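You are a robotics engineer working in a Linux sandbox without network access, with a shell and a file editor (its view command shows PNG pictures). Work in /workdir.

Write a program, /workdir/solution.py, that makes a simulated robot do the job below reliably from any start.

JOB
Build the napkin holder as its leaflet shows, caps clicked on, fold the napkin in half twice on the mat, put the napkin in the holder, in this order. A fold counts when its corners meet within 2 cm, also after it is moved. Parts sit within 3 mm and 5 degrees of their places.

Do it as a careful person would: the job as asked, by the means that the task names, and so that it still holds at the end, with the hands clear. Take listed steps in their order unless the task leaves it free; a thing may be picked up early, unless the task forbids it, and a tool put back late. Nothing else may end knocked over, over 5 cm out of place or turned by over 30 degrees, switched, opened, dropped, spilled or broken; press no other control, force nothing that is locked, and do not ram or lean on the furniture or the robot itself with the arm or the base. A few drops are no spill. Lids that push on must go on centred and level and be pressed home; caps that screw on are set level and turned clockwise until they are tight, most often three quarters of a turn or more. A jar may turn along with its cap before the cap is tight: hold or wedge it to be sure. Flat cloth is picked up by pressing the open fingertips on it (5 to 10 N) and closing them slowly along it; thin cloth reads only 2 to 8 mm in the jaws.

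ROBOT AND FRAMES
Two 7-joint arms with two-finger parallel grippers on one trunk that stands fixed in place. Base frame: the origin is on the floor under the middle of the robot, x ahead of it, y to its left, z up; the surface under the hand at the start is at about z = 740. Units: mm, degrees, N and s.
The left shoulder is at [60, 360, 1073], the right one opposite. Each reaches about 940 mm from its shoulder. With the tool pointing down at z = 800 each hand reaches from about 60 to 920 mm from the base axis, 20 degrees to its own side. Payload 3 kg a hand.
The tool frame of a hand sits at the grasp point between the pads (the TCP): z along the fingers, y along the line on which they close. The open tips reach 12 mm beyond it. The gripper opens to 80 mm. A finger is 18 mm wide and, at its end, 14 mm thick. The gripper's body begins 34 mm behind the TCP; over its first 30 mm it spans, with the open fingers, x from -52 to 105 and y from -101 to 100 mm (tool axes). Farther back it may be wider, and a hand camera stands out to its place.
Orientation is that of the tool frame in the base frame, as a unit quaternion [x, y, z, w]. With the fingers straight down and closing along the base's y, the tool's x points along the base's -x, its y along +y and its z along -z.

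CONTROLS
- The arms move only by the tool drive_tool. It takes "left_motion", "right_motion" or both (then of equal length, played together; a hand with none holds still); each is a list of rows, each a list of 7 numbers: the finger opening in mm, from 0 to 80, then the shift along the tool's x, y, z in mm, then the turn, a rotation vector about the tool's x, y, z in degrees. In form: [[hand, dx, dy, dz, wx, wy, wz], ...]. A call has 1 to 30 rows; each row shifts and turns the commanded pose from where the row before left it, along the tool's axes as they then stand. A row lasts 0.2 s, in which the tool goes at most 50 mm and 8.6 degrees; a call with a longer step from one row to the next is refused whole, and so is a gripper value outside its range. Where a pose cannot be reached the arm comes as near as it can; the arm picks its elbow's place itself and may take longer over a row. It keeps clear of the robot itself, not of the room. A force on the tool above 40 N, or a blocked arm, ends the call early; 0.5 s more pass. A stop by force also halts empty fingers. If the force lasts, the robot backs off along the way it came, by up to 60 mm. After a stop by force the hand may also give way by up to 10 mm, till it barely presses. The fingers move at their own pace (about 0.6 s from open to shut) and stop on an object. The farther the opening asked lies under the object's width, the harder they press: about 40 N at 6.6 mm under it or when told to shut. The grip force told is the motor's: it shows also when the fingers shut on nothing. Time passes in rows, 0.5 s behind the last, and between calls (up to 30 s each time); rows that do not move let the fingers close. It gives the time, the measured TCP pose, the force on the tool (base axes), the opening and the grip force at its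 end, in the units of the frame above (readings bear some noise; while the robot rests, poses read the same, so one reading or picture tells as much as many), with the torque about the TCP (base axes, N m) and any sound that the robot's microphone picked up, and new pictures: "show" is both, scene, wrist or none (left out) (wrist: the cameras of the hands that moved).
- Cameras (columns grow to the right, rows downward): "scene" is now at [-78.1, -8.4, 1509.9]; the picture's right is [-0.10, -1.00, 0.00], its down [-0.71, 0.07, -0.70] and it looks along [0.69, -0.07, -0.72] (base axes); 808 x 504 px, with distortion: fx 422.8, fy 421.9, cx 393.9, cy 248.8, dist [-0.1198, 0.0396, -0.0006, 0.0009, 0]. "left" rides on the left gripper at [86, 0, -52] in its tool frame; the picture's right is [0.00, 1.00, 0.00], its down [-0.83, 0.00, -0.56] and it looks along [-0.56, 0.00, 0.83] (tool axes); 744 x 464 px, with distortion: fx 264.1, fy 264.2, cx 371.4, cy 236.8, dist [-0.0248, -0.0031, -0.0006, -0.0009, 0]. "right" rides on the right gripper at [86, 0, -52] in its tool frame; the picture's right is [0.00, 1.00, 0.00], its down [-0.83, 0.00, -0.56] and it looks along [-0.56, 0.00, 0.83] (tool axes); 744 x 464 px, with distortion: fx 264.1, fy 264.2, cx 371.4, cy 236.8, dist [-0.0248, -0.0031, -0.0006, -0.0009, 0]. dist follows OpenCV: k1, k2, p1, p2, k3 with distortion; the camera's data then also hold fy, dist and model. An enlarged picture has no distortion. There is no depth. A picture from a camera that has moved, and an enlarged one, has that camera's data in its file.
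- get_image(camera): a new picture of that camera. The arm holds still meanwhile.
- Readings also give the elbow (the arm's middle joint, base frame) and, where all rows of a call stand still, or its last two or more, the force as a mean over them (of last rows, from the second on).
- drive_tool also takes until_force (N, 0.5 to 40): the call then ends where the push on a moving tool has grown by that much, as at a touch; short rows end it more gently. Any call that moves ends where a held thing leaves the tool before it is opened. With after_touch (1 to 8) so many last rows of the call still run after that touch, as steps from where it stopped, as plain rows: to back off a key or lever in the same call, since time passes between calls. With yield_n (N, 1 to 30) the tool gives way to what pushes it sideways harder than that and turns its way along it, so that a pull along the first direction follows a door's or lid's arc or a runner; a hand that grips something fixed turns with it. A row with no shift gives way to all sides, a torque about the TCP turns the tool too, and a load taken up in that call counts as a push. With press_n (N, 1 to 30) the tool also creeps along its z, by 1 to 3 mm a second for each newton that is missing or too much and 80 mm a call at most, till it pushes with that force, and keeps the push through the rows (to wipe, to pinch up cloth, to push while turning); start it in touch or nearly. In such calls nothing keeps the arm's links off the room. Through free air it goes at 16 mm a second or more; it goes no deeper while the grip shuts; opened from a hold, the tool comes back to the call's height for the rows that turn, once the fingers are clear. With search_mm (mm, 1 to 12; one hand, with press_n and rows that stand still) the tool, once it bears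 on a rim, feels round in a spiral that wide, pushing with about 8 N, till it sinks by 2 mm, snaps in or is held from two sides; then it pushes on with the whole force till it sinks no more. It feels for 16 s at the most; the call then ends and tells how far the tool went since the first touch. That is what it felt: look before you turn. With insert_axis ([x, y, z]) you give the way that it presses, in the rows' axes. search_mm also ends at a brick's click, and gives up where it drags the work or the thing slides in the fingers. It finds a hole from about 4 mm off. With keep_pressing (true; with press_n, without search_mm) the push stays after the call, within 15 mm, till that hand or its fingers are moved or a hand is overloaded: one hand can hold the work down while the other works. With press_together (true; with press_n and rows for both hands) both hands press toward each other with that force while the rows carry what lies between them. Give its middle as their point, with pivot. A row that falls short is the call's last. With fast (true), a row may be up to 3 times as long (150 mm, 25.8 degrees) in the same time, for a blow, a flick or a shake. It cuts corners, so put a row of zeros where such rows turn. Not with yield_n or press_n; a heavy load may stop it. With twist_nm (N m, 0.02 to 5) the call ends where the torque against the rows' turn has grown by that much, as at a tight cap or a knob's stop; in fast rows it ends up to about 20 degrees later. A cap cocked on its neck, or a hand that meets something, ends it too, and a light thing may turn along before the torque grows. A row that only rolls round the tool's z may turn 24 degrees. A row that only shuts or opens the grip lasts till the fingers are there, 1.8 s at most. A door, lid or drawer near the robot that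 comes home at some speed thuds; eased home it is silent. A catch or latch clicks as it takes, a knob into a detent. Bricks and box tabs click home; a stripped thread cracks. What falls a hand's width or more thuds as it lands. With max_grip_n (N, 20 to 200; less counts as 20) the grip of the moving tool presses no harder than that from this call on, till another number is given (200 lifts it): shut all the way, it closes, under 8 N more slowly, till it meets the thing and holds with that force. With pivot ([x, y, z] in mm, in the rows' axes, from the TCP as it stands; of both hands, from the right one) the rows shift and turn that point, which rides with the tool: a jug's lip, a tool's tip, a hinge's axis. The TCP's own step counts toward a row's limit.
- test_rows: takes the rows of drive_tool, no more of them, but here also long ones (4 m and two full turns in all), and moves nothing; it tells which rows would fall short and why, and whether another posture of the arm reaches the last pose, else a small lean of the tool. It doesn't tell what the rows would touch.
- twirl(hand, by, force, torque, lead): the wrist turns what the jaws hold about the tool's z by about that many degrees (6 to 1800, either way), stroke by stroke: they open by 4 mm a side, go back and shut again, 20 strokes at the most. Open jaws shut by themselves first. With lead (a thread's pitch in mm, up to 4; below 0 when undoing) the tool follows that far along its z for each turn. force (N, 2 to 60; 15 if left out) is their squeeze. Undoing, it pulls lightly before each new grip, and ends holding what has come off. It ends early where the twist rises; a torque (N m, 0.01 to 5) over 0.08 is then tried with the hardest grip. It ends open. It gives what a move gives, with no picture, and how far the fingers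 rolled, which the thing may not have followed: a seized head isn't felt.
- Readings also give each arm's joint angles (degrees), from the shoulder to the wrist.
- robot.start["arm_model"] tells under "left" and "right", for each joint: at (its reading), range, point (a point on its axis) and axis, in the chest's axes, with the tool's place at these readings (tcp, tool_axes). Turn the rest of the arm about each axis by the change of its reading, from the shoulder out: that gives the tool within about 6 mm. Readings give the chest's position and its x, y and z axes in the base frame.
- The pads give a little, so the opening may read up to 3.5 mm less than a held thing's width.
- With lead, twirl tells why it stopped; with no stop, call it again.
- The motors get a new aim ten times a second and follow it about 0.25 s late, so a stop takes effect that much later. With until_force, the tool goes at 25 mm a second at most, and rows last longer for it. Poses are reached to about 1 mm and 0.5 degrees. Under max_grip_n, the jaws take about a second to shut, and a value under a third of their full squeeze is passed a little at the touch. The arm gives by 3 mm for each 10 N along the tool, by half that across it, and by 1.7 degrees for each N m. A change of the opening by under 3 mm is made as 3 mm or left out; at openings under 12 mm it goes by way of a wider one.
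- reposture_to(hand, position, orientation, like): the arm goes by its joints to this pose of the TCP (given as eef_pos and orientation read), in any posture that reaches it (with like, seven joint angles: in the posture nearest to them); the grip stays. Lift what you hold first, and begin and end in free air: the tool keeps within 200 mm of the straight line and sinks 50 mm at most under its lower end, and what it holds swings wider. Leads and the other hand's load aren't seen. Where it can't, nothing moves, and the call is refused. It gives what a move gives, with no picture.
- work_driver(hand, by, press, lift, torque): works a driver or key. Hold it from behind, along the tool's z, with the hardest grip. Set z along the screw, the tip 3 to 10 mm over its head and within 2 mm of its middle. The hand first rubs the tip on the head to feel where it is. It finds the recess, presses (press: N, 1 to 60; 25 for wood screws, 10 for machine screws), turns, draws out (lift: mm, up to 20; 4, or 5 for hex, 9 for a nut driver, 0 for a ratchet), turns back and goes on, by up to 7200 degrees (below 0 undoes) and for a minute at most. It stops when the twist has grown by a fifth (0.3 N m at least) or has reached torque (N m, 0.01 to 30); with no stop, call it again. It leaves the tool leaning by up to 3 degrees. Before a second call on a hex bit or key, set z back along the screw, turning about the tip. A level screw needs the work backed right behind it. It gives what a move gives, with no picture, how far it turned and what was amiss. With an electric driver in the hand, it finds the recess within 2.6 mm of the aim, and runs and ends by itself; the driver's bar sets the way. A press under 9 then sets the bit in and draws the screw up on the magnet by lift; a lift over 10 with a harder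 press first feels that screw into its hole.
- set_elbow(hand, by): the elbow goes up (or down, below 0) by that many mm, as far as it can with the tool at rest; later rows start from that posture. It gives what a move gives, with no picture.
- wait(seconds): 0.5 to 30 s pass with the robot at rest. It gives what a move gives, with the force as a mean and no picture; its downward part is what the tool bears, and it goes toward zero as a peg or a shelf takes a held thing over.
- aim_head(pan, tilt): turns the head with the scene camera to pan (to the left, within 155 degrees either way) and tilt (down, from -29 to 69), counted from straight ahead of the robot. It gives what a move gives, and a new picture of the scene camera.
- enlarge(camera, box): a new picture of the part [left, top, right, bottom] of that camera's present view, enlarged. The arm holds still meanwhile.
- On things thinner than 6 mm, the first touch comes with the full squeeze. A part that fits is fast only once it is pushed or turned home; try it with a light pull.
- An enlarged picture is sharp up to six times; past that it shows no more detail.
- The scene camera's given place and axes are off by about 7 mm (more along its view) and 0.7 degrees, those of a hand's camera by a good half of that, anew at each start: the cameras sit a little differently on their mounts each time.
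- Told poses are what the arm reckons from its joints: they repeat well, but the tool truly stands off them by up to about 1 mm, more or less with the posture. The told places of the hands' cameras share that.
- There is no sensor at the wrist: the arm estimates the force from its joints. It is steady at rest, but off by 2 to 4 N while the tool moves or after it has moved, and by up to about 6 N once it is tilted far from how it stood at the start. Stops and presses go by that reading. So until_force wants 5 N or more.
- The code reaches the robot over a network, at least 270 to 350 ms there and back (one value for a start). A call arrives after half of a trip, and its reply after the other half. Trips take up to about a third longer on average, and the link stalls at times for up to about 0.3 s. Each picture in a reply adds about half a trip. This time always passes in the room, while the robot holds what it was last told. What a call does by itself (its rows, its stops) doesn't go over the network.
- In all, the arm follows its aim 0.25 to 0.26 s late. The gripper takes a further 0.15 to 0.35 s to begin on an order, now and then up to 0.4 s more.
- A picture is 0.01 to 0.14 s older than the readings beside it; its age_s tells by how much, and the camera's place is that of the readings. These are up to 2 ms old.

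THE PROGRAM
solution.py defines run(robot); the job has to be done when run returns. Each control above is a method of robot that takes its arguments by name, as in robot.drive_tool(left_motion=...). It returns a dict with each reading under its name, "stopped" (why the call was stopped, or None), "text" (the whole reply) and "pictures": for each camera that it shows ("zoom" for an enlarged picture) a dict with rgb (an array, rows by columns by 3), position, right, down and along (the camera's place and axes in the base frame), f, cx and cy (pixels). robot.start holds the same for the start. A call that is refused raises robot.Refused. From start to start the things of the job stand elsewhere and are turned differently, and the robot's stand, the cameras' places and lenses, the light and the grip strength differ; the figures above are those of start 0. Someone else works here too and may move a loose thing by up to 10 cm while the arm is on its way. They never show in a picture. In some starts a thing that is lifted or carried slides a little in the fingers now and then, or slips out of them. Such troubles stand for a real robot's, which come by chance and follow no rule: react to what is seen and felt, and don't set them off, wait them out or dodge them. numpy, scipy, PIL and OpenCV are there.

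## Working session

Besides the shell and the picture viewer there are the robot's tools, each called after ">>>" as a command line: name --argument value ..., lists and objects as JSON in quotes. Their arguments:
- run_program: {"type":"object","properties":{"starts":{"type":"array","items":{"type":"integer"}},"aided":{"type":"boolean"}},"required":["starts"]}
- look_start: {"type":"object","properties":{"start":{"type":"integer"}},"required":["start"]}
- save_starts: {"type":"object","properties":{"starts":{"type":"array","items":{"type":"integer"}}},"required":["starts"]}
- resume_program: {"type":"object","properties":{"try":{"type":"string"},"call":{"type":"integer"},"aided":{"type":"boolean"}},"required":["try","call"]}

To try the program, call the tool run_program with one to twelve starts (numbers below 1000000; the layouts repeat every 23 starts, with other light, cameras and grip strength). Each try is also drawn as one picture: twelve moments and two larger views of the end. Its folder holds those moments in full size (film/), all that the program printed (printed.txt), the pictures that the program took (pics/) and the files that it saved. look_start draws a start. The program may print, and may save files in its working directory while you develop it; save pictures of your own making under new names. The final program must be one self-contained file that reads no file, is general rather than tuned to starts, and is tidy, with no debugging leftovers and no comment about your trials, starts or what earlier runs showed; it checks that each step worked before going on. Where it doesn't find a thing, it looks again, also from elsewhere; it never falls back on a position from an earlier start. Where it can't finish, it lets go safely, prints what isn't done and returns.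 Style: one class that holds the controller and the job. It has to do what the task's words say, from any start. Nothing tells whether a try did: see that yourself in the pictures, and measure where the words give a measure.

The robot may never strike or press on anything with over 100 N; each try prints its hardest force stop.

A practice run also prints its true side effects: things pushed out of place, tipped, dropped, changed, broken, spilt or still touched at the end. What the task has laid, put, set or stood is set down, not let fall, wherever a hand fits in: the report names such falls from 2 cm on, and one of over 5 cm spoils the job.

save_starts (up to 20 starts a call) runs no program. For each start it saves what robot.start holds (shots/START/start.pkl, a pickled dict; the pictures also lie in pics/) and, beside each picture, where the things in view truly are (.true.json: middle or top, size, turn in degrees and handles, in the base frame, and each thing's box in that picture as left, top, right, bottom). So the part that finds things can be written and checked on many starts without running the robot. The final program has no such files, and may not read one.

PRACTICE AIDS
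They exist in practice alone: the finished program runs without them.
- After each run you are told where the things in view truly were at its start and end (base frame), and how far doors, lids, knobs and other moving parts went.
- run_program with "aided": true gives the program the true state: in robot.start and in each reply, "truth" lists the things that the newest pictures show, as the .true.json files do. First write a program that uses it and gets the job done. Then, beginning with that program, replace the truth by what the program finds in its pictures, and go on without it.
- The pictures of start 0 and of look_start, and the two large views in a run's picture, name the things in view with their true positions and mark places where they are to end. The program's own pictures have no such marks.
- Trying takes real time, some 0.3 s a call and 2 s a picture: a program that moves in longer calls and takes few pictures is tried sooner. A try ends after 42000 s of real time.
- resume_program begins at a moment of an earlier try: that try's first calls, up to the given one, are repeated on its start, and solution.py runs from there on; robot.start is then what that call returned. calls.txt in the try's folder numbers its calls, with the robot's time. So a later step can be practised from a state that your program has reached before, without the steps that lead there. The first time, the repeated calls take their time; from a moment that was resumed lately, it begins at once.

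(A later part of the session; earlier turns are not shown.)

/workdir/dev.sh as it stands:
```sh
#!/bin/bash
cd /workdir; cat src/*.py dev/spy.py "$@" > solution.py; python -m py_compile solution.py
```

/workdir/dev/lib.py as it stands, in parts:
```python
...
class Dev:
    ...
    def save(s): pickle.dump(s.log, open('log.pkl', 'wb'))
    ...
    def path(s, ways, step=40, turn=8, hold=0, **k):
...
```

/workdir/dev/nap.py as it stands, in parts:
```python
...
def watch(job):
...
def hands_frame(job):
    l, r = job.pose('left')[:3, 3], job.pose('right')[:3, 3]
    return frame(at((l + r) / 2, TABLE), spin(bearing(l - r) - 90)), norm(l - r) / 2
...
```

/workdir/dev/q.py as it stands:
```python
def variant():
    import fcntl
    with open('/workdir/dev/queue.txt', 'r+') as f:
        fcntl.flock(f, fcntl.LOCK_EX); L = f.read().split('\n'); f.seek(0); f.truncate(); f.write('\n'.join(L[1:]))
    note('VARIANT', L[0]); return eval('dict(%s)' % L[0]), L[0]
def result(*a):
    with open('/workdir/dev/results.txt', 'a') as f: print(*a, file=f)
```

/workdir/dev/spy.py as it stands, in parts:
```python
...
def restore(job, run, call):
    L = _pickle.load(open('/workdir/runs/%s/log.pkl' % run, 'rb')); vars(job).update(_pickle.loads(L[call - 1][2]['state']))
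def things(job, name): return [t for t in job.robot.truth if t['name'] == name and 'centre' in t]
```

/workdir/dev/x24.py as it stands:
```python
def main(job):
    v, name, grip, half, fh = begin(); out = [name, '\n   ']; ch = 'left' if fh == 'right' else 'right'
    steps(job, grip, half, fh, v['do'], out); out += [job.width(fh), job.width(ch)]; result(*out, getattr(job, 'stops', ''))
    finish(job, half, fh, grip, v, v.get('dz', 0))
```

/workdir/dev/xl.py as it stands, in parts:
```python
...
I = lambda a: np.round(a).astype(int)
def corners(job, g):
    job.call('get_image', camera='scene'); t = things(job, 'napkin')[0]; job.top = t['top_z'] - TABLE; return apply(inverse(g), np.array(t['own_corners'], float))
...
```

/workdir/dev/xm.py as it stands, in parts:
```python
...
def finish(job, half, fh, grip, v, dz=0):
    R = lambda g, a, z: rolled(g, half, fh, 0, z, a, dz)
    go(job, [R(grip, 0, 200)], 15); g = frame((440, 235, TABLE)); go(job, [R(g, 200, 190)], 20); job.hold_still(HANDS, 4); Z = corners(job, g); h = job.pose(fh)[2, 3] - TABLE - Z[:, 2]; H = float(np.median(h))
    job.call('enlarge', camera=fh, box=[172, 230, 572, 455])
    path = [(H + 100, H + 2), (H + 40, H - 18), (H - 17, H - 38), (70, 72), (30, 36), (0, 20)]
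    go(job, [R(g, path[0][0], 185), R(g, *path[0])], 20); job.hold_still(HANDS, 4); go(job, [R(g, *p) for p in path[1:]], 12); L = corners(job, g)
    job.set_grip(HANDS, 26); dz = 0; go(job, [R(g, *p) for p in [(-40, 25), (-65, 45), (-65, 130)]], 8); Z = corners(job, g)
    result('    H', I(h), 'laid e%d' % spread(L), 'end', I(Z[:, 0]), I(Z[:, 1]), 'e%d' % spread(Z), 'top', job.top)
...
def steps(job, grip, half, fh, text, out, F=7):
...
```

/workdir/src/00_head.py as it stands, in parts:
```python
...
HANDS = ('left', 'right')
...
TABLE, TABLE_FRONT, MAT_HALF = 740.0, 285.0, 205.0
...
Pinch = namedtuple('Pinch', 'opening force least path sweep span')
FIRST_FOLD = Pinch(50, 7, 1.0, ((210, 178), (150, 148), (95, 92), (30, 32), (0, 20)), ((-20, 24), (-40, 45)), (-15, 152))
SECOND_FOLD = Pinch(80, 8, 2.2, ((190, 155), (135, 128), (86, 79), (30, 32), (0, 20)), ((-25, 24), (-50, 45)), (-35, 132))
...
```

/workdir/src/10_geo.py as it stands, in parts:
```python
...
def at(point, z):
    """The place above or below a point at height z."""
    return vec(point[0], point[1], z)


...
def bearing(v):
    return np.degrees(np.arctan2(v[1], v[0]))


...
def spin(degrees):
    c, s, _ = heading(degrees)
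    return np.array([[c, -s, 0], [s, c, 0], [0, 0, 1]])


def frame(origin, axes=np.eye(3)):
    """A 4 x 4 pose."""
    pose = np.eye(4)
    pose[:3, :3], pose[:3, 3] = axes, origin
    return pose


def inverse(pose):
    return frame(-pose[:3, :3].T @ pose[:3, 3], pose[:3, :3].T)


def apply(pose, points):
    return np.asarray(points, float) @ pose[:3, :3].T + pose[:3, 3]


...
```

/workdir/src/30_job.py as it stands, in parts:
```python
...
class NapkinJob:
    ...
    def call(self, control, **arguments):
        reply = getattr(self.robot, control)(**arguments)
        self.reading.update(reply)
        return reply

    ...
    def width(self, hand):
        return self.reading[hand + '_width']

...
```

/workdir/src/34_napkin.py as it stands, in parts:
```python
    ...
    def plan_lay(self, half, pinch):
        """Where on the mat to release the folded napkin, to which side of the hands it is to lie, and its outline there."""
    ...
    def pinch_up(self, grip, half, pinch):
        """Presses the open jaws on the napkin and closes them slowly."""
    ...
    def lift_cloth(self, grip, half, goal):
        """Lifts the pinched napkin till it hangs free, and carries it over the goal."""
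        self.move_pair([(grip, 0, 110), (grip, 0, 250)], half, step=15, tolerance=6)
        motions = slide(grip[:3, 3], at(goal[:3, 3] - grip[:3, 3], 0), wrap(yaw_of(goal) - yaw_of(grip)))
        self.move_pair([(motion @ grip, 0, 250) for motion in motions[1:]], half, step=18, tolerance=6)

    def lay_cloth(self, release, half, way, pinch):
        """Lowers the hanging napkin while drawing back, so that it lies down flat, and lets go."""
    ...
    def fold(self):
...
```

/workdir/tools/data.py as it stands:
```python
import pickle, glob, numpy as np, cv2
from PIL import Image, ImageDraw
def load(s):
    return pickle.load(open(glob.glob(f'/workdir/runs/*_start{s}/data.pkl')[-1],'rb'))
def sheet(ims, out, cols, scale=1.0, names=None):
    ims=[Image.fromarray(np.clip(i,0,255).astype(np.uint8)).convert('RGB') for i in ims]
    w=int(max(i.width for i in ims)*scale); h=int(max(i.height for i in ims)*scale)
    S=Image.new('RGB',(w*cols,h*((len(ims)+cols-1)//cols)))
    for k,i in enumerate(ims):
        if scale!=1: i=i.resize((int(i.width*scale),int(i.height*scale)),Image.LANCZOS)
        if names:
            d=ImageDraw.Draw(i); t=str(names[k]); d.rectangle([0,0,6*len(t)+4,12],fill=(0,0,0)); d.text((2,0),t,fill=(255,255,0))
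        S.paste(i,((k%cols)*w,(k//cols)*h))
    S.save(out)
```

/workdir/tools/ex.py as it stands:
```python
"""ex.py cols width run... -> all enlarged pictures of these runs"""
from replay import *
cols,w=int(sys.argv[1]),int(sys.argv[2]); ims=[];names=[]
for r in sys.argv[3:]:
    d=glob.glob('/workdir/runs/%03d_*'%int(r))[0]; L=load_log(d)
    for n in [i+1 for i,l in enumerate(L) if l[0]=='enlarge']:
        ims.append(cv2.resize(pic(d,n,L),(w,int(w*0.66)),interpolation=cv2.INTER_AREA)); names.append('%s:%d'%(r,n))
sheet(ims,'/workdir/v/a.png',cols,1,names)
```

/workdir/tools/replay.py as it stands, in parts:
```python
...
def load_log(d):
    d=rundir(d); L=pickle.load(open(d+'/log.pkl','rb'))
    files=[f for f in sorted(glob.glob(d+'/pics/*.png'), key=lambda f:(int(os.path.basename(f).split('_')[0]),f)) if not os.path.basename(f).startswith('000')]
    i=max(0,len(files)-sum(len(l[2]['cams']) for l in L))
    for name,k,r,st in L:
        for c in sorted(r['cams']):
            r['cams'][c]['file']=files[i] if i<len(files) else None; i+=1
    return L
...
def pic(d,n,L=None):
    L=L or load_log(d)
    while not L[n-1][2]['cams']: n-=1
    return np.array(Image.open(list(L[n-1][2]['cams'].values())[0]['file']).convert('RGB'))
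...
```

```bash
cd /workdir/tools && cat replay.py | head -40; wc ../dev/results.txt; cat ../dev/m4.py; cat > st.py <<'E'
from replay import *
for s,c in {83: 62, 69: 63, 70: 65, 68: 65, 89: 72, 71: 52, 81: 61, 74: 51}.items():
    L=load_log('/workdir/runs/031_start%d'%s)
    T=[t for l in L[:c] for t in (l[2].get('truth') or []) if t['name']=='napkin'][-1]
    R={}
    for l in L[:c]: R.update(l[2])
    l,r=np.array(R['left_eef_pos']),np.array(R['right_eef_pos']); g=frame(at((l+r)/2,TABLE),spin(bearing(l-r)-90))
    C=apply(inverse(g),np.array(T['own_corners'])); C=C[np.argsort(C[:,0]+C[:,2])]
    p=[i+1 for i,l in enumerate(L) if l[3] and 'pinch_up' in l[3]]
    print(s,np.round(C,1).tolist(),'top',T['top_z']-740,'pinch calls',p[:2])
print(T)
E
python st.py
```

```text
"""Replays a logged run through the present src; stops at call `upto`. Use: job, g = replay(dir, upto)"""
import sys, glob, pickle, os, numpy as np, cv2
sys.path.insert(0,'/workdir/tools')
from data import sheet
from PIL import Image
def rundir(s):
    s=str(s); return s if '/' in s else sorted(glob.glob(f'/workdir/runs/*_start{s}'))[-1]
def load_log(d):
    d=rundir(d); L=pickle.load(open(d+'/log.pkl','rb'))
    files=[f for f in sorted(glob.glob(d+'/pics/*.png'), key=lambda f:(int(os.path.basename(f).split('_')[0]),f)) if not os.path.basename(f).startswith('000')]
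    i=max(0,len(files)-sum(len(l[2]['cams']) for l in L))
    for name,k,r,st in L:
        for c in sorted(r['cams']):
            r['cams'][c]['file']=files[i] if i<len(files) else None; i+=1
    return L
class Done(BaseException): pass
class Fake:
    class Refused(Exception): pass
    def __init__(s,d,upto):
        s.L=load_log(d); s.i=0; s.upto=upto or len(s.L); s.start=pickle.load(open(rundir(d)+'/start.pkl','rb'))
    def __getattr__(s,name):
        def f(**k):
            if s.i>=s.upto: s.next=(name,k); raise Done()
            n,kk,r,st=s.L[s.i]
            if n!=name: print('diverged at',s.i+1,n,name); raise Done()
            s.i+=1; r=dict(r); r['pictures']={c:dict(p,rgb=np.array(Image.open(p['file']).convert('RGB'))) for c,p in r['cams'].items()}
            return r
        return f
def source():
    g={}; exec(compile(''.join(open(f).read() for f in sorted(glob.glob('/workdir/src/*.py'))),'src','exec'),g); return g
def replay(d,upto=None,g=None):
    g=g or source(); job=g['NapkinJob'](Fake(d,upto)); look=job.look; job.seen=[]
    def keep(c): v=look(c); job.seen=job.seen[-3:]+[v]; return v
    job.look=keep
    try: job.run()
    except Done: pass
    return job,g
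def pic(d,n,L=None):
    L=L or load_log(d)
    while not L[n-1][2]['cams']: n-=1
  6 107 582 ../dev/results.txt

class Done(Exception): pass
def main(job):
    watch(job); pinch = job.pinch_up; drag = job.drag
    def pinch_up(*a):
        if job.folds: raise Done
        pinch(*a)
    def drag2(w): drag(w); job.ndrag = getattr(job, 'ndrag', 0) + 1
    job.pinch_up, job.drag = pinch_up, drag2
    for hand in HANDS: job.measure_holder(hand)
    job.fold(); n1 = getattr(job, 'ndrag', 0)
    try: job.fold()
    except Done:
        g, half = hands_frame(job); C = corners(job, g); result(os.getcwd()[-12:], 'call', len(_LOG), 'drags', n1, job.ndrag - n1, 'at', I(g[:2, 3]), int(yaw_of(g)), I(C).tolist(), 'top', job.top)
import osTraceback (most recent call last):
  File "/workdir/tools/st.py", line 7, in <module>
    l,r=np.array(R['left_eef_pos']),np.array(R['right_eef_pos']); g=frame(at((l+r)/2,TABLE),spin(bearing(l-r)-90))
                                                                    ^^^^^
NameError: name 'frame' is not defined
```

```bash
cd /workdir/tools && sed -i '1a globals().update({k:v for k,v in source().items() if not k.startswith("__")})' st.py && python st.py; cat ../dev/results.txt
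```

```text
83 [[-170.5, -80.5, 1.0], [-168.7, -81.8, 1.0], [160.4, -85.4, 1.0], [166.1, -82.4, 1.0]] top 11.0 pinch calls [29, 30]
69 [[-166.7, -80.2, 1.0], [-165.5, -82.7, 1.0], [163.6, -80.2, 2.0], [170.0, -77.2, 1.0]] top 10.0 pinch calls [30, 31]
70 [[-168.3, -82.7, 1.0], [-166.7, -84.3, 1.0], [162.3, -83.4, 2.0], [168.3, -81.3, 1.0]] top 3.0 pinch calls [29, 30]
68 [[-165.3, -84.5, 2.0], [-164.3, -82.5, 1.0], [161.7, -84.0, 2.0], [167.7, -81.0, 1.0]] top 10.0 pinch calls [30, 31]
89 [[-167.4, -81.7, 1.0], [-167.7, -83.7, 2.0], [162.4, -83.9, 1.0], [169.2, -80.0, 1.0]] top 7.0 pinch calls [39, 40]
71 [[-168.1, 77.3, 1.0], [-167.0, 83.2, 1.0], [163.6, 75.7, 1.0], [170.8, 81.5, 2.0]] top 11.0 pinch calls [18, 19]
81 [[-168.1, 78.7, 1.0], [-168.0, 85.0, 1.0], [164.0, 80.9, 1.0], [169.5, 84.3, 2.0]] top 10.0 pinch calls [28, 29]
74 [[-167.3, -81.6, 1.0], [-150.9, -63.1, 1.0], [161.3, -83.5, 2.0], [168.7, -80.8, 1.0]] top 11.0 pinch calls [18, 19]
{'name': 'napkin', 'centre': [574.0, 201.0, 741.0], 'corners': [[387.0, 227.0, 741.0], [444.0, 69.0, 741.0], [759.0, 186.0, 741.0], [701.0, 339.0, 747.0]], 'top_z': 751.0, 'own_corners': [[759.0, 186.0, 741.0], [453.0, 92.0, 741.0], [444.0, 69.0, 741.0], [753.0, 181.0, 742.0]], 'lies_open': 0.51}
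s='68b',dz=0,do='? open:70:70 g:36:36 ? g:14:14 ? C:19 cj:0 F:19 fj:0 ?' 
    [-167 -167  166  167] [-149 -149  152  152] [-137 -137  138  152] [-136 -136  132  155] 3.2 5.0  STOP(stopped in row 8 (right h)
    H [150 148 138 184] laid e51 end [118 114 101 158] [ -90  -91 -119  -75] e72 top 25.0
s='68b',dz=16,do='open:38:38 g:14:14 ? cr:47 fr:80 g:12:45 ? C:19 cj:0 C:72 ? fg:12 F:18 fj:0 ?' 
    [-154 -154  155  156] [-137 -136  138  139] [-134 -133  138  137] [-124 -116  115  116] 4.3 2.5 
    H [148 128 124 127] laid e34 end [124 103 102 103] [-70 -77 -97 -95] e34 top 19.0
```

```bash
cd /workdir && cat > dev/x27.py <<'E'
FIRST = {83: 28, 69: 29, 70: 28, 68: 29, 89: 38, 71: 17, 81: 27, 74: 17}
class Done(Exception): pass
def true_corners(job):
    return corners(job, np.eye(4))
def fold1(job, v):
    base, half = hands_frame(job); C = corners(job, base); a, b = C[C[:, 1] > 0].mean(0), C[C[:, 1] < 0].mean(0)
    grip = base @ frame(at((a + b) / 2, 0), spin(bearing(a - b) - 90)); side = np.sign(corners(job, grip)[:, 0])
    op = v.get('op', 50); release, way, outline = job.plan_lay(half, FIRST_FOLD)
    k = (op - 50) / 30; mix = lambda p, q: tuple(tuple(np.array(a) * (1 - k) + np.array(b) * k) for a, b in zip(p, q))
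    pinch = Pinch(op, 7, 1, mix(FIRST_FOLD.path, SECOND_FOLD.path), mix(FIRST_FOLD.sweep, SECOND_FOLD.sweep), None)
    grip = grip @ frame((way * v.get('off', 0), 0, 0)); job.grip = dict.fromkeys(HANDS, float(op))
    job.pinch_up(grip, half, pinch); P = corners(job, grip); job.lower = side == -way
    job.lift_cloth(grip, half, release @ frame((way * pinch.path[0][0], 0, 0))); Z = corners(job, grip)
    job.lay_cloth(release, half, way, pinch); C = corners(job, release); C[:, 0] *= way
    d = lambda X, k: I(abs(X[job.lower, k][np.argsort(X[job.lower, 1])]) - abs(X[~job.lower, k][np.argsort(X[~job.lower, 1])]))
    result('  fold1 gathered', d(P, 0), 'hang', I(Z[~job.lower, 2].mean() - Z[job.lower, 2].mean()), 'laid', d(C, 0), 'side', d(C, 1), 'top', job.top)
    job.napkin, job.folds = outline, 1
def to_second(job):
    def stop(*a): raise Done
    job.plan_lay = stop
    try: job.fold()
    except Done: pass
    base, half = hands_frame(job); C = corners(job, base); free = np.sign(C[0, 1]); a, b = sorted(C[job.lower], key=lambda c: -c[0])
    edge = base @ frame(at((a + b) / 2, 0), spin(bearing(a - b))); C = corners(job, edge)
    edge = edge @ frame((C[:, 0].mean(), 0, 0)); wide = max(abs(apply(inverse(edge), np.array(things(job, 'napkin')[0]['corners'], float))[:, 1]))
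    return edge, free, wide, I(-free * C[~job.lower, 1])
def main(job):
    v, name = variant(); restore(job, '031_start%d' % v['s'], FIRST[v['s']]); watch(job); result(name); fold1(job, v)
    if 'do' not in v: return
    edge, free, wide, exposed = to_second(job); i1, i2 = v.get('ins', (-1, 17)); half = (min(wide, 175) - i1 - i2) / 2
    grip = edge @ frame((0, -free * (i1 + half), 0)); fh = 'left' if free > 0 else 'right'; out = ['  exposed', exposed, 'wide', I(wide)]
    steps(job, grip, half, fh, v['do'], out); result(*out, job.width(fh), job.width('left' if fh == 'right' else 'right'), getattr(job, 'stops', ''))
    finish(job, half, fh, grip, v, v.get('dz', 0))
E
./dev.sh dev/nap.py dev/q.py dev/xl.py dev/xm.py dev/x27.py; : > dev/results.txt
cat > dev/queue.txt <<'E'
s=83,op=50,off=5,do='open:50:50 g:26:26 ? g:0:0 ?'
s=83,op=65,off=5,do='open:50:50 g:26:26 ? g:0:0 ?'
s=83,op=80,off=5,do='open:50:50 g:26:26 ? g:0:0 ?'
E
sed -n 26,31p runs/031_start83/calls.txt | cut -c1-150
```

```text
26 71.4 s drive_tool
27 71.7 s get_image
28 72.3 s get_image
29 76.0 s drive_tool
30 88.2 s drive_tool
31 88.5 s get_image
```

>>> resume_program --try "031_start83" --call 28 --aided true

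```text
start 83: the program ran to its end; ended at 203 s after 54 calls; force stops 0; side effects: none; picture: runs/121_start83/film.png
truly, at the start (base frame, mm): holder middle [559.0, -82.0, 768.0], turned -89.0 degrees; snowflake panel middle [642.0, -272.0, 764.0], turned -12.0 degrees; lettered panel middle [635.0, -307.0, 764.0], turned -12.0 degrees; snowflake panel middle [627.0, -343.0, 764.0], turned -12.0 degrees; lettered panel middle [620.0, -378.0, 764.0], turned -12.0 degrees; snow cap middle [728.0, -23.0, 750.0], turned -96.0 degrees; snow cap middle [792.0, -44.0, 750.0], turned 73.0 degrees; snow cap middle [817.0, -157.0, 750.0], turned -86.0 degrees; snow cap middle [785.0, -285.0, 750.0], turned -114.0 degrees; napkin middle [763.0, 321.0, 741.0], its own corners [[564.0, 449.0, 741.0], [633.0, 123.0, 741.0], [961.0, 199.0, 741.0], [894.0, 511.0, 741.0]], 98% lying open; mat top [710.0, 260.0, 740.0], turned 90.0 degrees; holder top [559.0, -82.0, 748.0], turned 91.0 degrees; panel rest middle [631.0, -325.0, 748.0], turned -102.0 degrees; long snowflake arm middle [585.0, -472.0, 746.0], turned -3.0 degrees; long snowflake arm middle [585.0, -538.0, 746.0], turned 1.0 degrees; long snowflake arm middle [735.0, -472.0, 746.0], turned 3.0 degrees
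truly, at the end (base frame, mm): holder middle [559.0, -82.0, 768.0], turned -89.0 degrees; snowflake panel middle [642.0, -272.0, 764.0], turned -12.0 degrees; snow cap middle [728.0, -23.0, 750.0], turned -96.0 degrees; snow cap middle [792.0, -44.0, 750.0], turned 73.0 degrees; snow cap middle [817.0, -157.0, 750.0], turned -86.0 degrees; napkin middle [509.0, 237.0, 743.0], its own corners [[592.0, 156.0, 742.0], [590.0, 158.0, 741.0], [581.0, 154.0, 741.0], [585.0, 156.0, 743.0]], 27% lying open; mat top [710.0, 260.0, 740.0], turned 90.0 degrees; holder top [559.0, -82.0, 748.0], turned 91.0 degrees
calls 54 time 202
```

>>> resume_program --try "031_start83" --call 28 --aided true

```text
start 83: the program ran to its end; ended at 215 s after 52 calls; force stops 0; side effects: none; picture: runs/122_start83/film.png
truly, at the start (base frame, mm): holder middle [559.0, -82.0, 768.0], turned -89.0 degrees; snowflake panel middle [642.0, -272.0, 764.0], turned -12.0 degrees; lettered panel middle [635.0, -307.0, 764.0], turned -12.0 degrees; snowflake panel middle [627.0, -343.0, 764.0], turned -12.0 degrees; lettered panel middle [620.0, -378.0, 764.0], turned -12.0 degrees; snow cap middle [728.0, -23.0, 750.0], turned -96.0 degrees; snow cap middle [792.0, -44.0, 750.0], turned 73.0 degrees; snow cap middle [817.0, -157.0, 750.0], turned -86.0 degrees; snow cap middle [785.0, -285.0, 750.0], turned -114.0 degrees; napkin middle [763.0, 321.0, 741.0], its own corners [[564.0, 449.0, 741.0], [633.0, 123.0, 741.0], [961.0, 199.0, 741.0], [894.0, 511.0, 741.0]], 98% lying open; mat top [710.0, 260.0, 740.0], turned 90.0 degrees; holder top [559.0, -82.0, 748.0], turned 91.0 degrees; panel rest middle [631.0, -325.0, 748.0], turned -102.0 degrees;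 long snowflake arm middle [585.0, -472.0, 746.0], turned -3.0 degrees; long snowflake arm middle [585.0, -538.0, 746.0], turned 1.0 degrees; long snowflake arm middle [735.0, -472.0, 746.0], turned 3.0 degrees
truly, at the end (base frame, mm): holder middle [559.0, -82.0, 768.0], turned -89.0 degrees; snowflake panel middle [642.0, -272.0, 764.0], turned -12.0 degrees; lettered panel middle [635.0, -307.0, 764.0], turned -12.0 degrees; snowflake panel middle [627.0, -343.0, 764.0], turned -12.0 degrees; lettered panel middle [620.0, -378.0, 764.0], turned -12.0 degrees; snow cap middle [728.0, -23.0, 750.0], turned -96.0 degrees; snow cap middle [792.0, -44.0, 750.0], turned 73.0 degrees; snow cap middle [817.0, -157.0, 750.0], turned -86.0 degrees; snow cap middle [785.0, -285.0, 750.0], turned -114.0 degrees; napkin middle [648.0, 255.0, 744.0], its own corners [[748.0, 398.0, 741.0], [648.0, 80.0, 741.0], [667.0, 71.0, 741.0], [769.0, 384.0, 741.0]], 45% lying open; mat top [710.0, 260.0, 740.0], turned 90.0 degrees; holder top [559.0, -82.0, 748.0], turned 91.0 degrees; penguin ornament pack middle [750.0, 760.0, 778.0], turned -87.0 degrees; snowflake ornament pack middle [650.0, 760.0, 778.0], turned -84.0 degrees; star ornament pack middle [550.0, 760.0, 778.0], turned -90.0 degrees; napkin holder leaflet middle [949.0, -133.0, 873.0], turned -90.0 degrees
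Traceback (most recent call last):
  File "solution.py", line 1538, in run
    (main if 'main' in globals() else NapkinJob.run)(job)
    ~~~~~~~~~~~~~~~~~~~~~~~~~~~~~~~~~~~~~~~~~~~~~~~~^^^^^
  File "solution.py", line 1682, in main
    edge, free, wide, exposed = to_second(job); i1, i2 = v.get('ins', (-1, 17)); half = (min(wide, 175) - i1 - i2) / 2
                                ~~~~~~~~~^^^^^
  File "solution.py", line 1673, in to_second
    try: job.fold()
         ~~~~~~~~^^
  File "solution.py", line 1467, in fold
    raise Trouble("the napkin can't be brought within reach")
<run_path>.Trouble: the napkin can't be brought within reach

calls 52 time 213
```

>>> resume_program --try "031_start83" --call 28 --aided true

```text
start 83: the program ran to its end; ended at 218 s after 57 calls; force stops 0; side effects: none; picture: runs/123_start83/film.png
truly, at the start (base frame, mm): holder middle [559.0, -82.0, 768.0], turned -89.0 degrees; snowflake panel middle [642.0, -272.0, 764.0], turned -12.0 degrees; lettered panel middle [635.0, -307.0, 764.0], turned -12.0 degrees; snowflake panel middle [627.0, -343.0, 764.0], turned -12.0 degrees; lettered panel middle [620.0, -378.0, 764.0], turned -12.0 degrees; snow cap middle [728.0, -23.0, 750.0], turned -96.0 degrees; snow cap middle [792.0, -44.0, 750.0], turned 73.0 degrees; snow cap middle [817.0, -157.0, 750.0], turned -86.0 degrees; snow cap middle [785.0, -285.0, 750.0], turned -114.0 degrees; napkin middle [763.0, 321.0, 741.0], its own corners [[564.0, 449.0, 741.0], [633.0, 123.0, 741.0], [961.0, 199.0, 741.0], [894.0, 511.0, 741.0]], 98% lying open; mat top [710.0, 260.0, 740.0], turned 90.0 degrees; holder top [559.0, -82.0, 748.0], turned 91.0 degrees; panel rest middle [631.0, -325.0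, 748.0], turned -102.0 degrees; long snowflake arm middle [585.0, -472.0, 746.0], turned -3.0 degrees; long snowflake arm middle [585.0, -538.0, 746.0], turned 1.0 degrees; long snowflake arm middle [735.0, -472.0, 746.0], turned 3.0 degrees
truly, at the end (base frame, mm): holder middle [559.0, -82.0, 768.0], turned -89.0 degrees; snowflake panel middle [642.0, -272.0, 764.0], turned -12.0 degrees; lettered panel middle [635.0, -307.0, 764.0], turned -12.0 degrees; snow cap middle [728.0, -23.0, 750.0], turned -96.0 degrees; snow cap middle [792.0, -44.0, 750.0], turned 73.0 degrees; snow cap middle [817.0, -157.0, 750.0], turned -86.0 degrees; napkin middle [493.0, 281.0, 748.0], its own corners [[614.0, 259.0, 750.0], [525.0, 302.0, 740.0], [564.0, 196.0, 741.0], [570.0, 187.0, 741.0]], 30% lying open; mat top [710.0, 260.0, 740.0], turned 90.0 degrees; holder top [559.0, -82.0, 748.0], turned 91.0 degrees
calls 57 time 218
```

```bash
cd /workdir && cat dev/results.txt; : > dev/results.txt
```

```text
s=83,op=50,off=5,do='open:50:50 g:26:26 ? g:0:0 ?'
  fold1 gathered [4 3] hang 2 laid [-1 -1] side [1 7] top 13.0
  exposed [-1 -1] wide 167 [ 161 -152 -151  153] [ 152 -145 -143  144] 2.9 3.8 
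    H [166 165 162 153] laid e11 end [152 150 141 145] [-79 -77 -81 -79] e11 top 21.0
s=83,op=65,off=5,do='open:50:50 g:26:26 ? g:0:0 ?'
  fold1 gathered [7 3] hang -6 laid [-21 -25] side [-2  6] top 30.0
s=83,op=80,off=5,do='open:50:50 g:26:26 ? g:0:0 ?'
  fold1 gathered [ 7 34] hang 14 laid [-2 23] side [6 2] top 27.0
  exposed [-2 22] wide 150 [ 158 -157 -151  155] [ 152 -155 -143  146] 1.9 5.8 
    H [190 190 165 161] laid e122 end [174  85 124 130] [ 24  67 -39 -48] e123 top 31.0
```

```bash
cd /workdir && ./dev.sh dev/nap.py dev/q.py dev/xl.py dev/xm.py dev/x24.py; : > dev/results.txt
for s in 69 70 68 89 71; do echo "s=$s,ins=(-1,17),do='open:50:50 g:26:26 ? g:0:0 ?'"; done > dev/queue.txt
```

```text
(no output)
```

>>> resume_program --try "031_start69" --call 63 --aided true

```text
start 69: the program ran to its end; ended at 199 s after 22 calls; force stops 0; side effects: none; picture: runs/124_start69/film.png
truly, at the start (base frame, mm): holder middle [559.0, -224.0, 768.0], turned -90.0 degrees; snowflake panel middle [542.0, -397.0, 764.0], turned -5.0 degrees; lettered panel middle [539.0, -433.0, 764.0], turned -5.0 degrees; snowflake panel middle [536.0, -469.0, 764.0], turned -5.0 degrees; lettered panel middle [533.0, -505.0, 764.0], turned -5.0 degrees; snow cap middle [799.0, -343.0, 750.0], turned -120.0 degrees; snow cap middle [808.0, -161.0, 750.0], turned -72.0 degrees; snow cap middle [744.0, -294.0, 750.0], turned -70.0 degrees; snow cap middle [723.0, -126.0, 750.0], turned 54.0 degrees; napkin middle [725.0, 180.0, 741.0], its own corners [[540.0, 328.0, 741.0], [576.0, -4.0, 741.0], [910.0, 40.0, 741.0], [874.0, 356.0, 741.0]], 98% lying open; mat top [710.0, 110.0, 740.0], turned 90.0 degrees; holder top [559.0, -224.0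, 748.0], turned 90.0 degrees; panel rest middle [537.0, -451.0, 748.0], turned -95.0 degrees; long snowflake arm middle [585.0, -622.0, 746.0], turned -3.0 degrees
truly, at the end (base frame, mm): holder middle [559.0, -224.0, 768.0], turned -90.0 degrees; snowflake panel middle [542.0, -397.0, 764.0], turned -5.0 degrees; snow cap middle [799.0, -343.0, 750.0], turned -120.0 degrees; snow cap middle [808.0, -161.0, 750.0], turned -72.0 degrees; snow cap middle [744.0, -294.0, 750.0], turned -70.0 degrees; snow cap middle [723.0, -126.0, 750.0], turned 54.0 degrees; napkin middle [507.0, 235.0, 743.0], its own corners [[590.0, 154.0, 743.0], [586.0, 155.0, 741.0], [579.0, 152.0, 741.0], [580.0, 154.0, 744.0]], 26% lying open; mat top [710.0, 110.0, 740.0], turned 90.0 degrees; holder top [559.0, -224.0, 748.0], turned 90.0 degrees; star ornament pack middle [550.0, 610.0, 778.0], turned -90.0 degrees; snowflake ornament pack middle [650.0, 610.0, 778.0], turned -84.0 degrees
calls 22 time 198
```

>>> resume_program --try "031_start70" --call 65 --aided true

```text
start 70: the program ran to its end; ended at 215 s after 22 calls; force stops 0; side effects: none; picture: runs/125_start70/film.png
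truly, at the start (base frame, mm): holder middle [623.0, 5.0, 768.0], turned -85.0 degrees; snowflake panel middle [591.0, -191.0, 764.0], turned -7.0 degrees; lettered panel middle [587.0, -227.0, 764.0], turned -7.0 degrees; snowflake panel middle [582.0, -263.0, 764.0], turned -7.0 degrees; lettered panel middle [578.0, -299.0, 764.0], turned -7.0 degrees; snow cap middle [791.0, -140.0, 750.0], turned -171.0 degrees; snow cap middle [801.0, 12.0, 750.0], turned -178.0 degrees; snow cap middle [788.0, -36.0, 750.0], turned -100.0 degrees; snow cap middle [792.0, -245.0, 750.0], turned 100.0 degrees; napkin middle [692.0, 365.0, 741.0], its own corners [[490.0, 489.0, 741.0], [567.0, 164.0, 741.0], [893.0, 248.0, 741.0], [818.0, 558.0, 741.0]], 98% lying open; mat top [710.0, 360.0, 740.0], turned 90.0 degrees; holder top [623.0, 5.0, 748.0], turned 95.0 degrees; panel rest middle [584.0, -245.0, 748.0], turned -97.0 degrees; long snowflake arm middle [585.0, -372.0, 746.0], turned -3.0 degrees; long snowflake arm middle [585.0, -438.0, 746.0], turned 1.0 degrees; long snowflake arm middle [735.0, -372.0, 746.0], turned 3.0 degrees
truly, at the end (base frame, mm): holder middle [623.0, 5.0, 768.0], turned -85.0 degrees; snowflake panel middle [591.0, -191.0, 764.0], turned -7.0 degrees; lettered panel middle [587.0, -227.0, 764.0], turned -7.0 degrees; snowflake panel middle [582.0, -263.0, 764.0], turned -7.0 degrees; snow cap middle [791.0, -140.0, 750.0], turned -171.0 degrees; snow cap middle [801.0, 12.0, 750.0], turned -178.0 degrees; snow cap middle [788.0, -36.0, 750.0], turned -100.0 degrees; snow cap middle [792.0, -245.0, 750.0], turned 100.0 degrees; napkin middle [508.0, 240.0, 742.0], its own corners [[591.0, 161.0, 742.0], [588.0, 162.0, 741.0], [583.0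, 160.0, 741.0], [586.0, 161.0, 743.0]], 25% lying open; mat top [710.0, 360.0, 740.0], turned 90.0 degrees; holder top [623.0, 5.0, 748.0], turned 95.0 degrees
calls 22 time 214
```

>>> resume_program --try "031_start68" --call 65 --aided true

```text
start 68: the program ran to its end; ended at 214 s after 22 calls; force stops 0; side effects: none; picture: runs/126_start68/film.png
truly, at the start (base frame, mm): holder middle [552.0, 14.0, 768.0], turned -90.0 degrees; snowflake panel middle [624.0, -185.0, 764.0], turned 7.0 degrees; lettered panel middle [628.0, -221.0, 764.0], turned 7.0 degrees; snowflake panel middle [632.0, -257.0, 764.0], turned 7.0 degrees; lettered panel middle [637.0, -292.0, 764.0], turned 7.0 degrees; snow cap middle [754.0, 8.0, 750.0], turned -136.0 degrees; snow cap middle [736.0, -58.0, 750.0], turned 61.0 degrees; snow cap middle [788.0, -141.0, 750.0], turned -112.0 degrees; snow cap middle [807.0, -232.0, 750.0], turned 27.0 degrees; napkin middle [719.0, 405.0, 741.0], its own corners [[491.0, 471.0, 741.0], [652.0, 180.0, 741.0], [943.0, 346.0, 741.0], [791.0, 623.0, 741.0]], 98% lying open; mat top [710.0, 360.0, 740.0], turned 90.0 degrees; holder top [552.0, 14.0, 748.0], turned 90.0 degrees; panel rest middle [630.0, -239.0, 748.0], turned -83.0 degrees; long snowflake arm middle [585.0, -372.0, 746.0], turned -3.0 degrees; long snowflake arm middle [585.0, -438.0, 746.0], turned 1.0 degrees; long snowflake arm middle [735.0, -372.0, 746.0], turned 3.0 degrees
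truly, at the end (base frame, mm): holder middle [552.0, 14.0, 768.0], turned -90.0 degrees; snowflake panel middle [624.0, -185.0, 764.0], turned 7.0 degrees; lettered panel middle [628.0, -221.0, 764.0], turned 7.0 degrees; snowflake panel middle [632.0, -257.0, 764.0], turned 7.0 degrees; lettered panel middle [637.0, -292.0, 764.0], turned 7.0 degrees; snow cap middle [736.0, -58.0, 750.0], turned 61.0 degrees; snow cap middle [788.0, -141.0, 750.0], turned -112.0 degrees; snow cap middle [807.0, -232.0, 750.0], turned 27.0 degrees; napkin middle [509.0, 241.0, 742.0], its own corners [[591.0, 161.0, 742.0], [588.0, 163.0, 741.0], [585.0, 161.0, 741.0], [585.0, 161.0, 743.0]], 26% lying open; mat top [710.0, 360.0, 740.0], turned 90.0 degrees; holder top [552.0, 14.0, 748.0], turned 90.0 degrees
calls 22 time 214
```

>>> resume_program --try "031_start89" --call 72 --aided true

```text
start 89: the program ran to its end; ended at 232 s after 22 calls; force stops 0; side effects: none; picture: runs/127_start89/film.png
truly, at the start (base frame, mm): holder middle [583.0, -13.0, 768.0], turned -89.0 degrees; snowflake panel middle [632.0, -189.0, 764.0], turned -1.0 degrees; lettered panel middle [632.0, -225.0, 764.0], turned -1.0 degrees; snowflake panel middle [631.0, -261.0, 764.0], turned -1.0 degrees; lettered panel middle [631.0, -297.0, 764.0], turned -1.0 degrees; snow cap middle [798.0, -160.0, 750.0], turned -34.0 degrees; snow cap middle [748.0, 88.0, 750.0], turned -34.0 degrees; snow cap middle [804.0, -2.0, 750.0], turned -66.0 degrees; snow cap middle [756.0, -130.0, 750.0], turned -89.0 degrees; napkin middle [740.0, 377.0, 741.0], its own corners [[532.0, 490.0, 741.0], [624.0, 170.0, 741.0], [946.0, 269.0, 741.0], [857.0, 575.0, 741.0]],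 98% lying open; mat top [710.0, 360.0, 740.0], turned 90.0 degrees; holder top [583.0, -13.0, 748.0], turned 91.0 degrees; panel rest middle [632.0, -243.0, 748.0], turned -91.0 degrees; long snowflake arm middle [585.0, -372.0, 746.0], turned -3.0 degrees; long snowflake arm middle [735.0, -372.0, 746.0], turned 3.0 degrees; long snowflake arm middle [585.0, -438.0, 746.0], turned 1.0 degrees
truly, at the end (base frame, mm): holder middle [583.0, -13.0, 768.0], turned -89.0 degrees; snowflake panel middle [632.0, -189.0, 764.0], turned -1.0 degrees; lettered panel middle [632.0, -225.0, 764.0], turned -1.0 degrees; snow cap middle [798.0, -160.0, 750.0], turned -34.0 degrees; snow cap middle [748.0, 88.0, 750.0], turned -34.0 degrees; snow cap middle [804.0, -2.0, 750.0], turned -66.0 degrees; snow cap middle [756.0, -130.0, 750.0], turned -89.0 degrees; napkin middle [473.0, 238.0, 745.0], its own corners [[568.0, 164.0, 742.0], [560.0, 172.0, 741.0], [541.0, 163.0, 741.0], [550.0, 155.0, 743.0]], 27% lying open; mat top [710.0, 360.0, 740.0], turned 90.0 degrees; holder top [583.0, -13.0, 748.0], turned 91.0 degrees
calls 22 time 231
```

```bash
cd /workdir && cat dev/results.txt; : > dev/results.txt
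```

```text
s=69,ins=(-1,17),do='open:50:50 g:26:26 ? g:0:0 ?' 
    [ 159 -154 -152  153] [ 151 -146 -144  144] 2.2 4.8 
    H [166 166 160 153] laid e11 end [150 146 139 140] [-81 -80 -83 -81] e11 top 24.0
s=70,ins=(-1,17),do='open:50:50 g:26:26 ? g:0:0 ?' 
    [ 159 -153 -151  152] [ 150 -147 -145  143] 2.7 2.7 
    H [166 167 165 158] laid e9 end [151 148 143 146] [-74 -73 -75 -74] e8 top 14.0
s=68,ins=(-1,17),do='open:50:50 g:26:26 ? g:0:0 ?' 
    [ 158 -152 -153  152] [ 151 -144 -144  144] 4.3 4.0 
    H [167 166 165 159] laid e6 end [151 148 145 145] [-74 -72 -74 -74] e6 top 13.0
s=89,ins=(-1,17),do='open:50:50 g:26:26 ? g:0:0 ?' 
    [ 159 -154 -153  151] [ 151 -149 -145  143] 2.2 1.8 
    H [166 164 161 154] laid e25 end [128 120 101 110] [-71 -63 -72 -80] e27 top 28.0
```

```bash
cd /workdir/tools && python ex.py 3 400 126 127; grep -v track ../runs/127_start89/spy.txt | cut -c1-190 | tail -14
```

```text
#9 steps>corners camera=scene
#10 main>steps camera=right box=[172, 230, 572, 455]
#11 finish>go  l [487.6, 354.5, 936.8] w1.8 F[0, 0, -1] r [514.3, 206.3, 937.7] w2.2 F[1, 1, 1]
#12 finish>go  l [639.8, 310.1, 928.7] w1.8 F[-1, -1, 0] r [639.4, 161.3, 930.5] w2.2 F[3, 1, 1]
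#13 main>finish  l [639.9, 310.0, 928.7] w1.8 F[-1, -1, 0] r [639.6, 160.1, 930.0] w2.2 F[3, 0, 1]
#14 finish>corners camera=scene
#15 main>finish camera=right box=[172, 230, 572, 455]
#16 finish>go  l [702.8, 309.6, 906.0] w1.8 F[0, -1, -1] r [702.9, 159.3, 904.9] w2.2 F[0, 1, 2]
#17 main>finish  l [702.7, 309.4, 905.9] w1.8 F[0, -1, -1] r [702.9, 159.4, 904.7] w2.2 F[1, 1, 2]
#18 finish>go  l [440.6, 310.3, 759.3] w1.8 F[-1, -2, 2] r [440.6, 160.6, 759.7] w2.1 F[3, 1, 3]
#19 finish>corners camera=scene
#20 finish>set_grip  l [440.4, 311.2, 759.0] w25.9 F[-2, -1, -1] r [440.6, 160.1, 759.2] w26.1 F[4, 0, 3]
#21 finish>go  l [375.7, 310.1, 869.1] w25.9 F[-1, 0, 0] r [374.7, 159.9, 869.6] w26.1 F[2, 0, 2]
#22 finish>corners camera=scene
```

View /workdir/v/a.png

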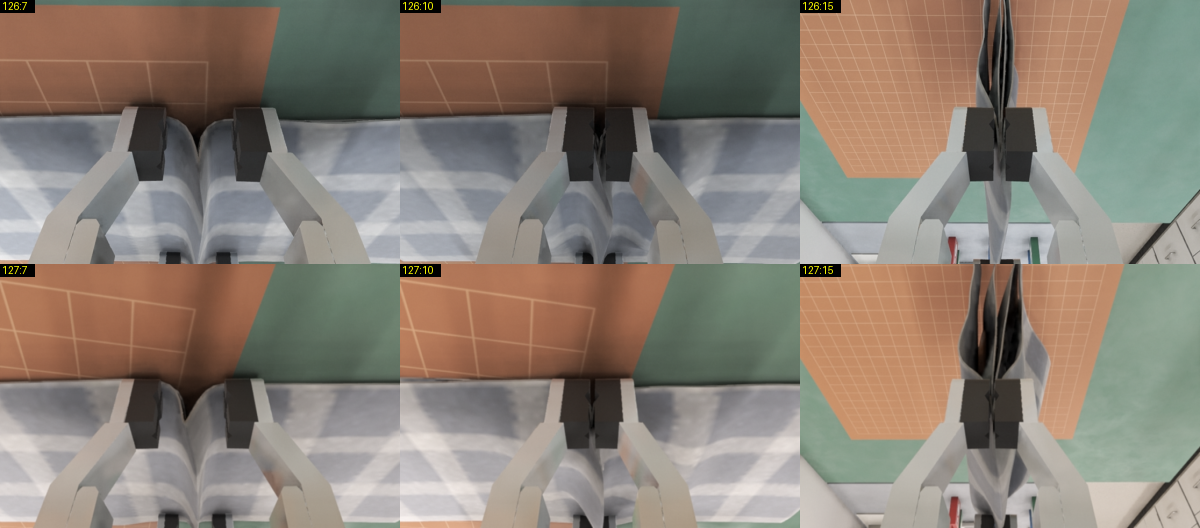

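```bash
cd /workdir/tools && cat > sc.py <<'E'
"""sc.py size run:call[:x,y,z] ... -> crops of scene pictures round the napkin"""
from replay import *
w=int(sys.argv[1]); ims=[];names=[]
for a in sys.argv[2:]:
    r,ns=a.split(':'); d=glob.glob('/workdir/runs/%03d_*'%int(r.split('_')[0])+(r.split('_')[1] if '_' in r else ''))[0]; L=load_log(d)
    for m in map(int,ns.split(',')):
        c=L[m-1][2]['cams']['scene']; t=[t for t in L[m-1][2]['truth'] if t['name']=='napkin'][0]
        p=np.array(t['centre'])-c['position']; z=p@c['along']; u=c['cx']+c['f']*(p@c['right'])/z; v=c['cy']+c['f']*(p@c['down'])/z; s=c['f']*150/z
        ims.append(cv2.warpAffine(pic(d,m,L),np.float32([[w/2/s,0,w/2-u*w/2/s],[0,w/2/s,w*0.4-v*w/2/s]]),(w,int(w*0.8)),flags=cv2.INTER_CUBIC)); names.append('%s:%d'%(r,m))
sheet(ims,'/workdir/v/a.png',min(len(ims),1200//w),1,names)
E
python sc.py 400 126:14,19,22 127:14,19,22
```

```text
(no output)
```

View /workdir/v/a.png

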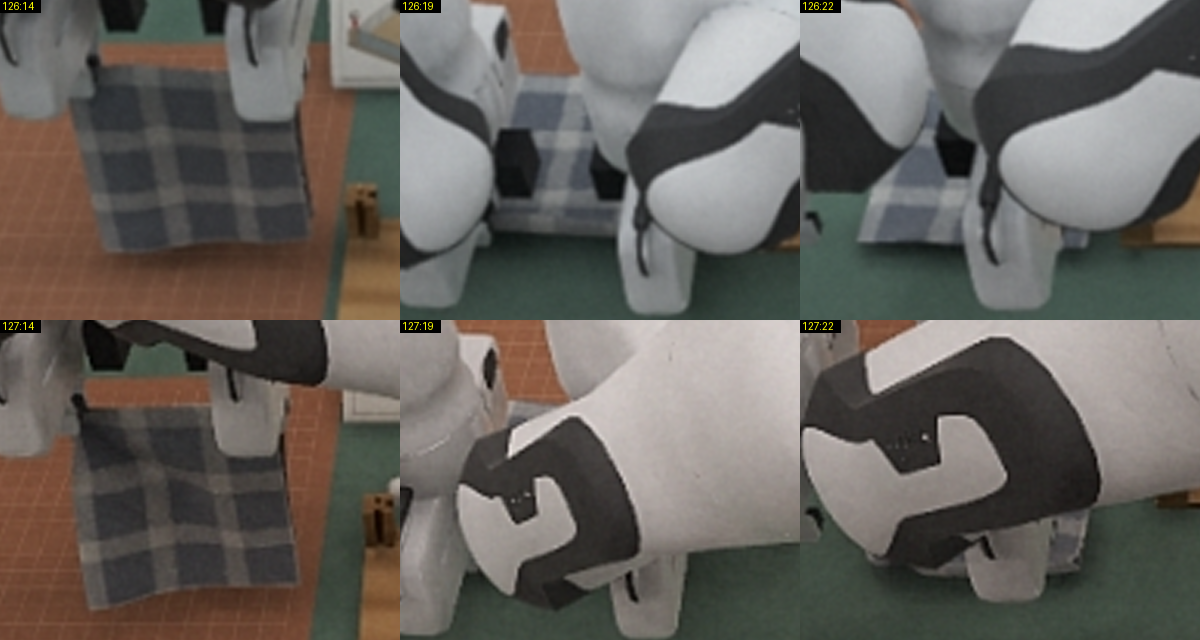

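```bash
cd /workdir && ls runs/127_start89/film/ | tr '\n' ' '; python -c "
from PIL import Image
import glob
f=sorted(glob.glob('runs/127_start89/film/*'))
for g in f[-3:]: print(g, Image.open(g).size)
"
```

```text
00_0s.png 01_19s.png 02_35s.png 03_62s.png 04_81s.png 05_97s.png 06_129s.png 07_146s.png 08_175s.png 09_197s.png 10_213s.png 11_232s.png runs/127_start89/film/09_197s.png (640, 400)
runs/127_start89/film/10_213s.png (640, 400)
runs/127_start89/film/11_232s.png (640, 400)
```

```bash
cd /workdir && python -c "
from PIL import Image
im=Image.open('runs/127_start89/film.png'); print(im.size); W,H=im.size
im.crop((0,int(H*0.55),W,H)).resize((1100,int(1100*H*0.45/W))).save('v/a.png')
"
```

```text
(1280, 1000)
```

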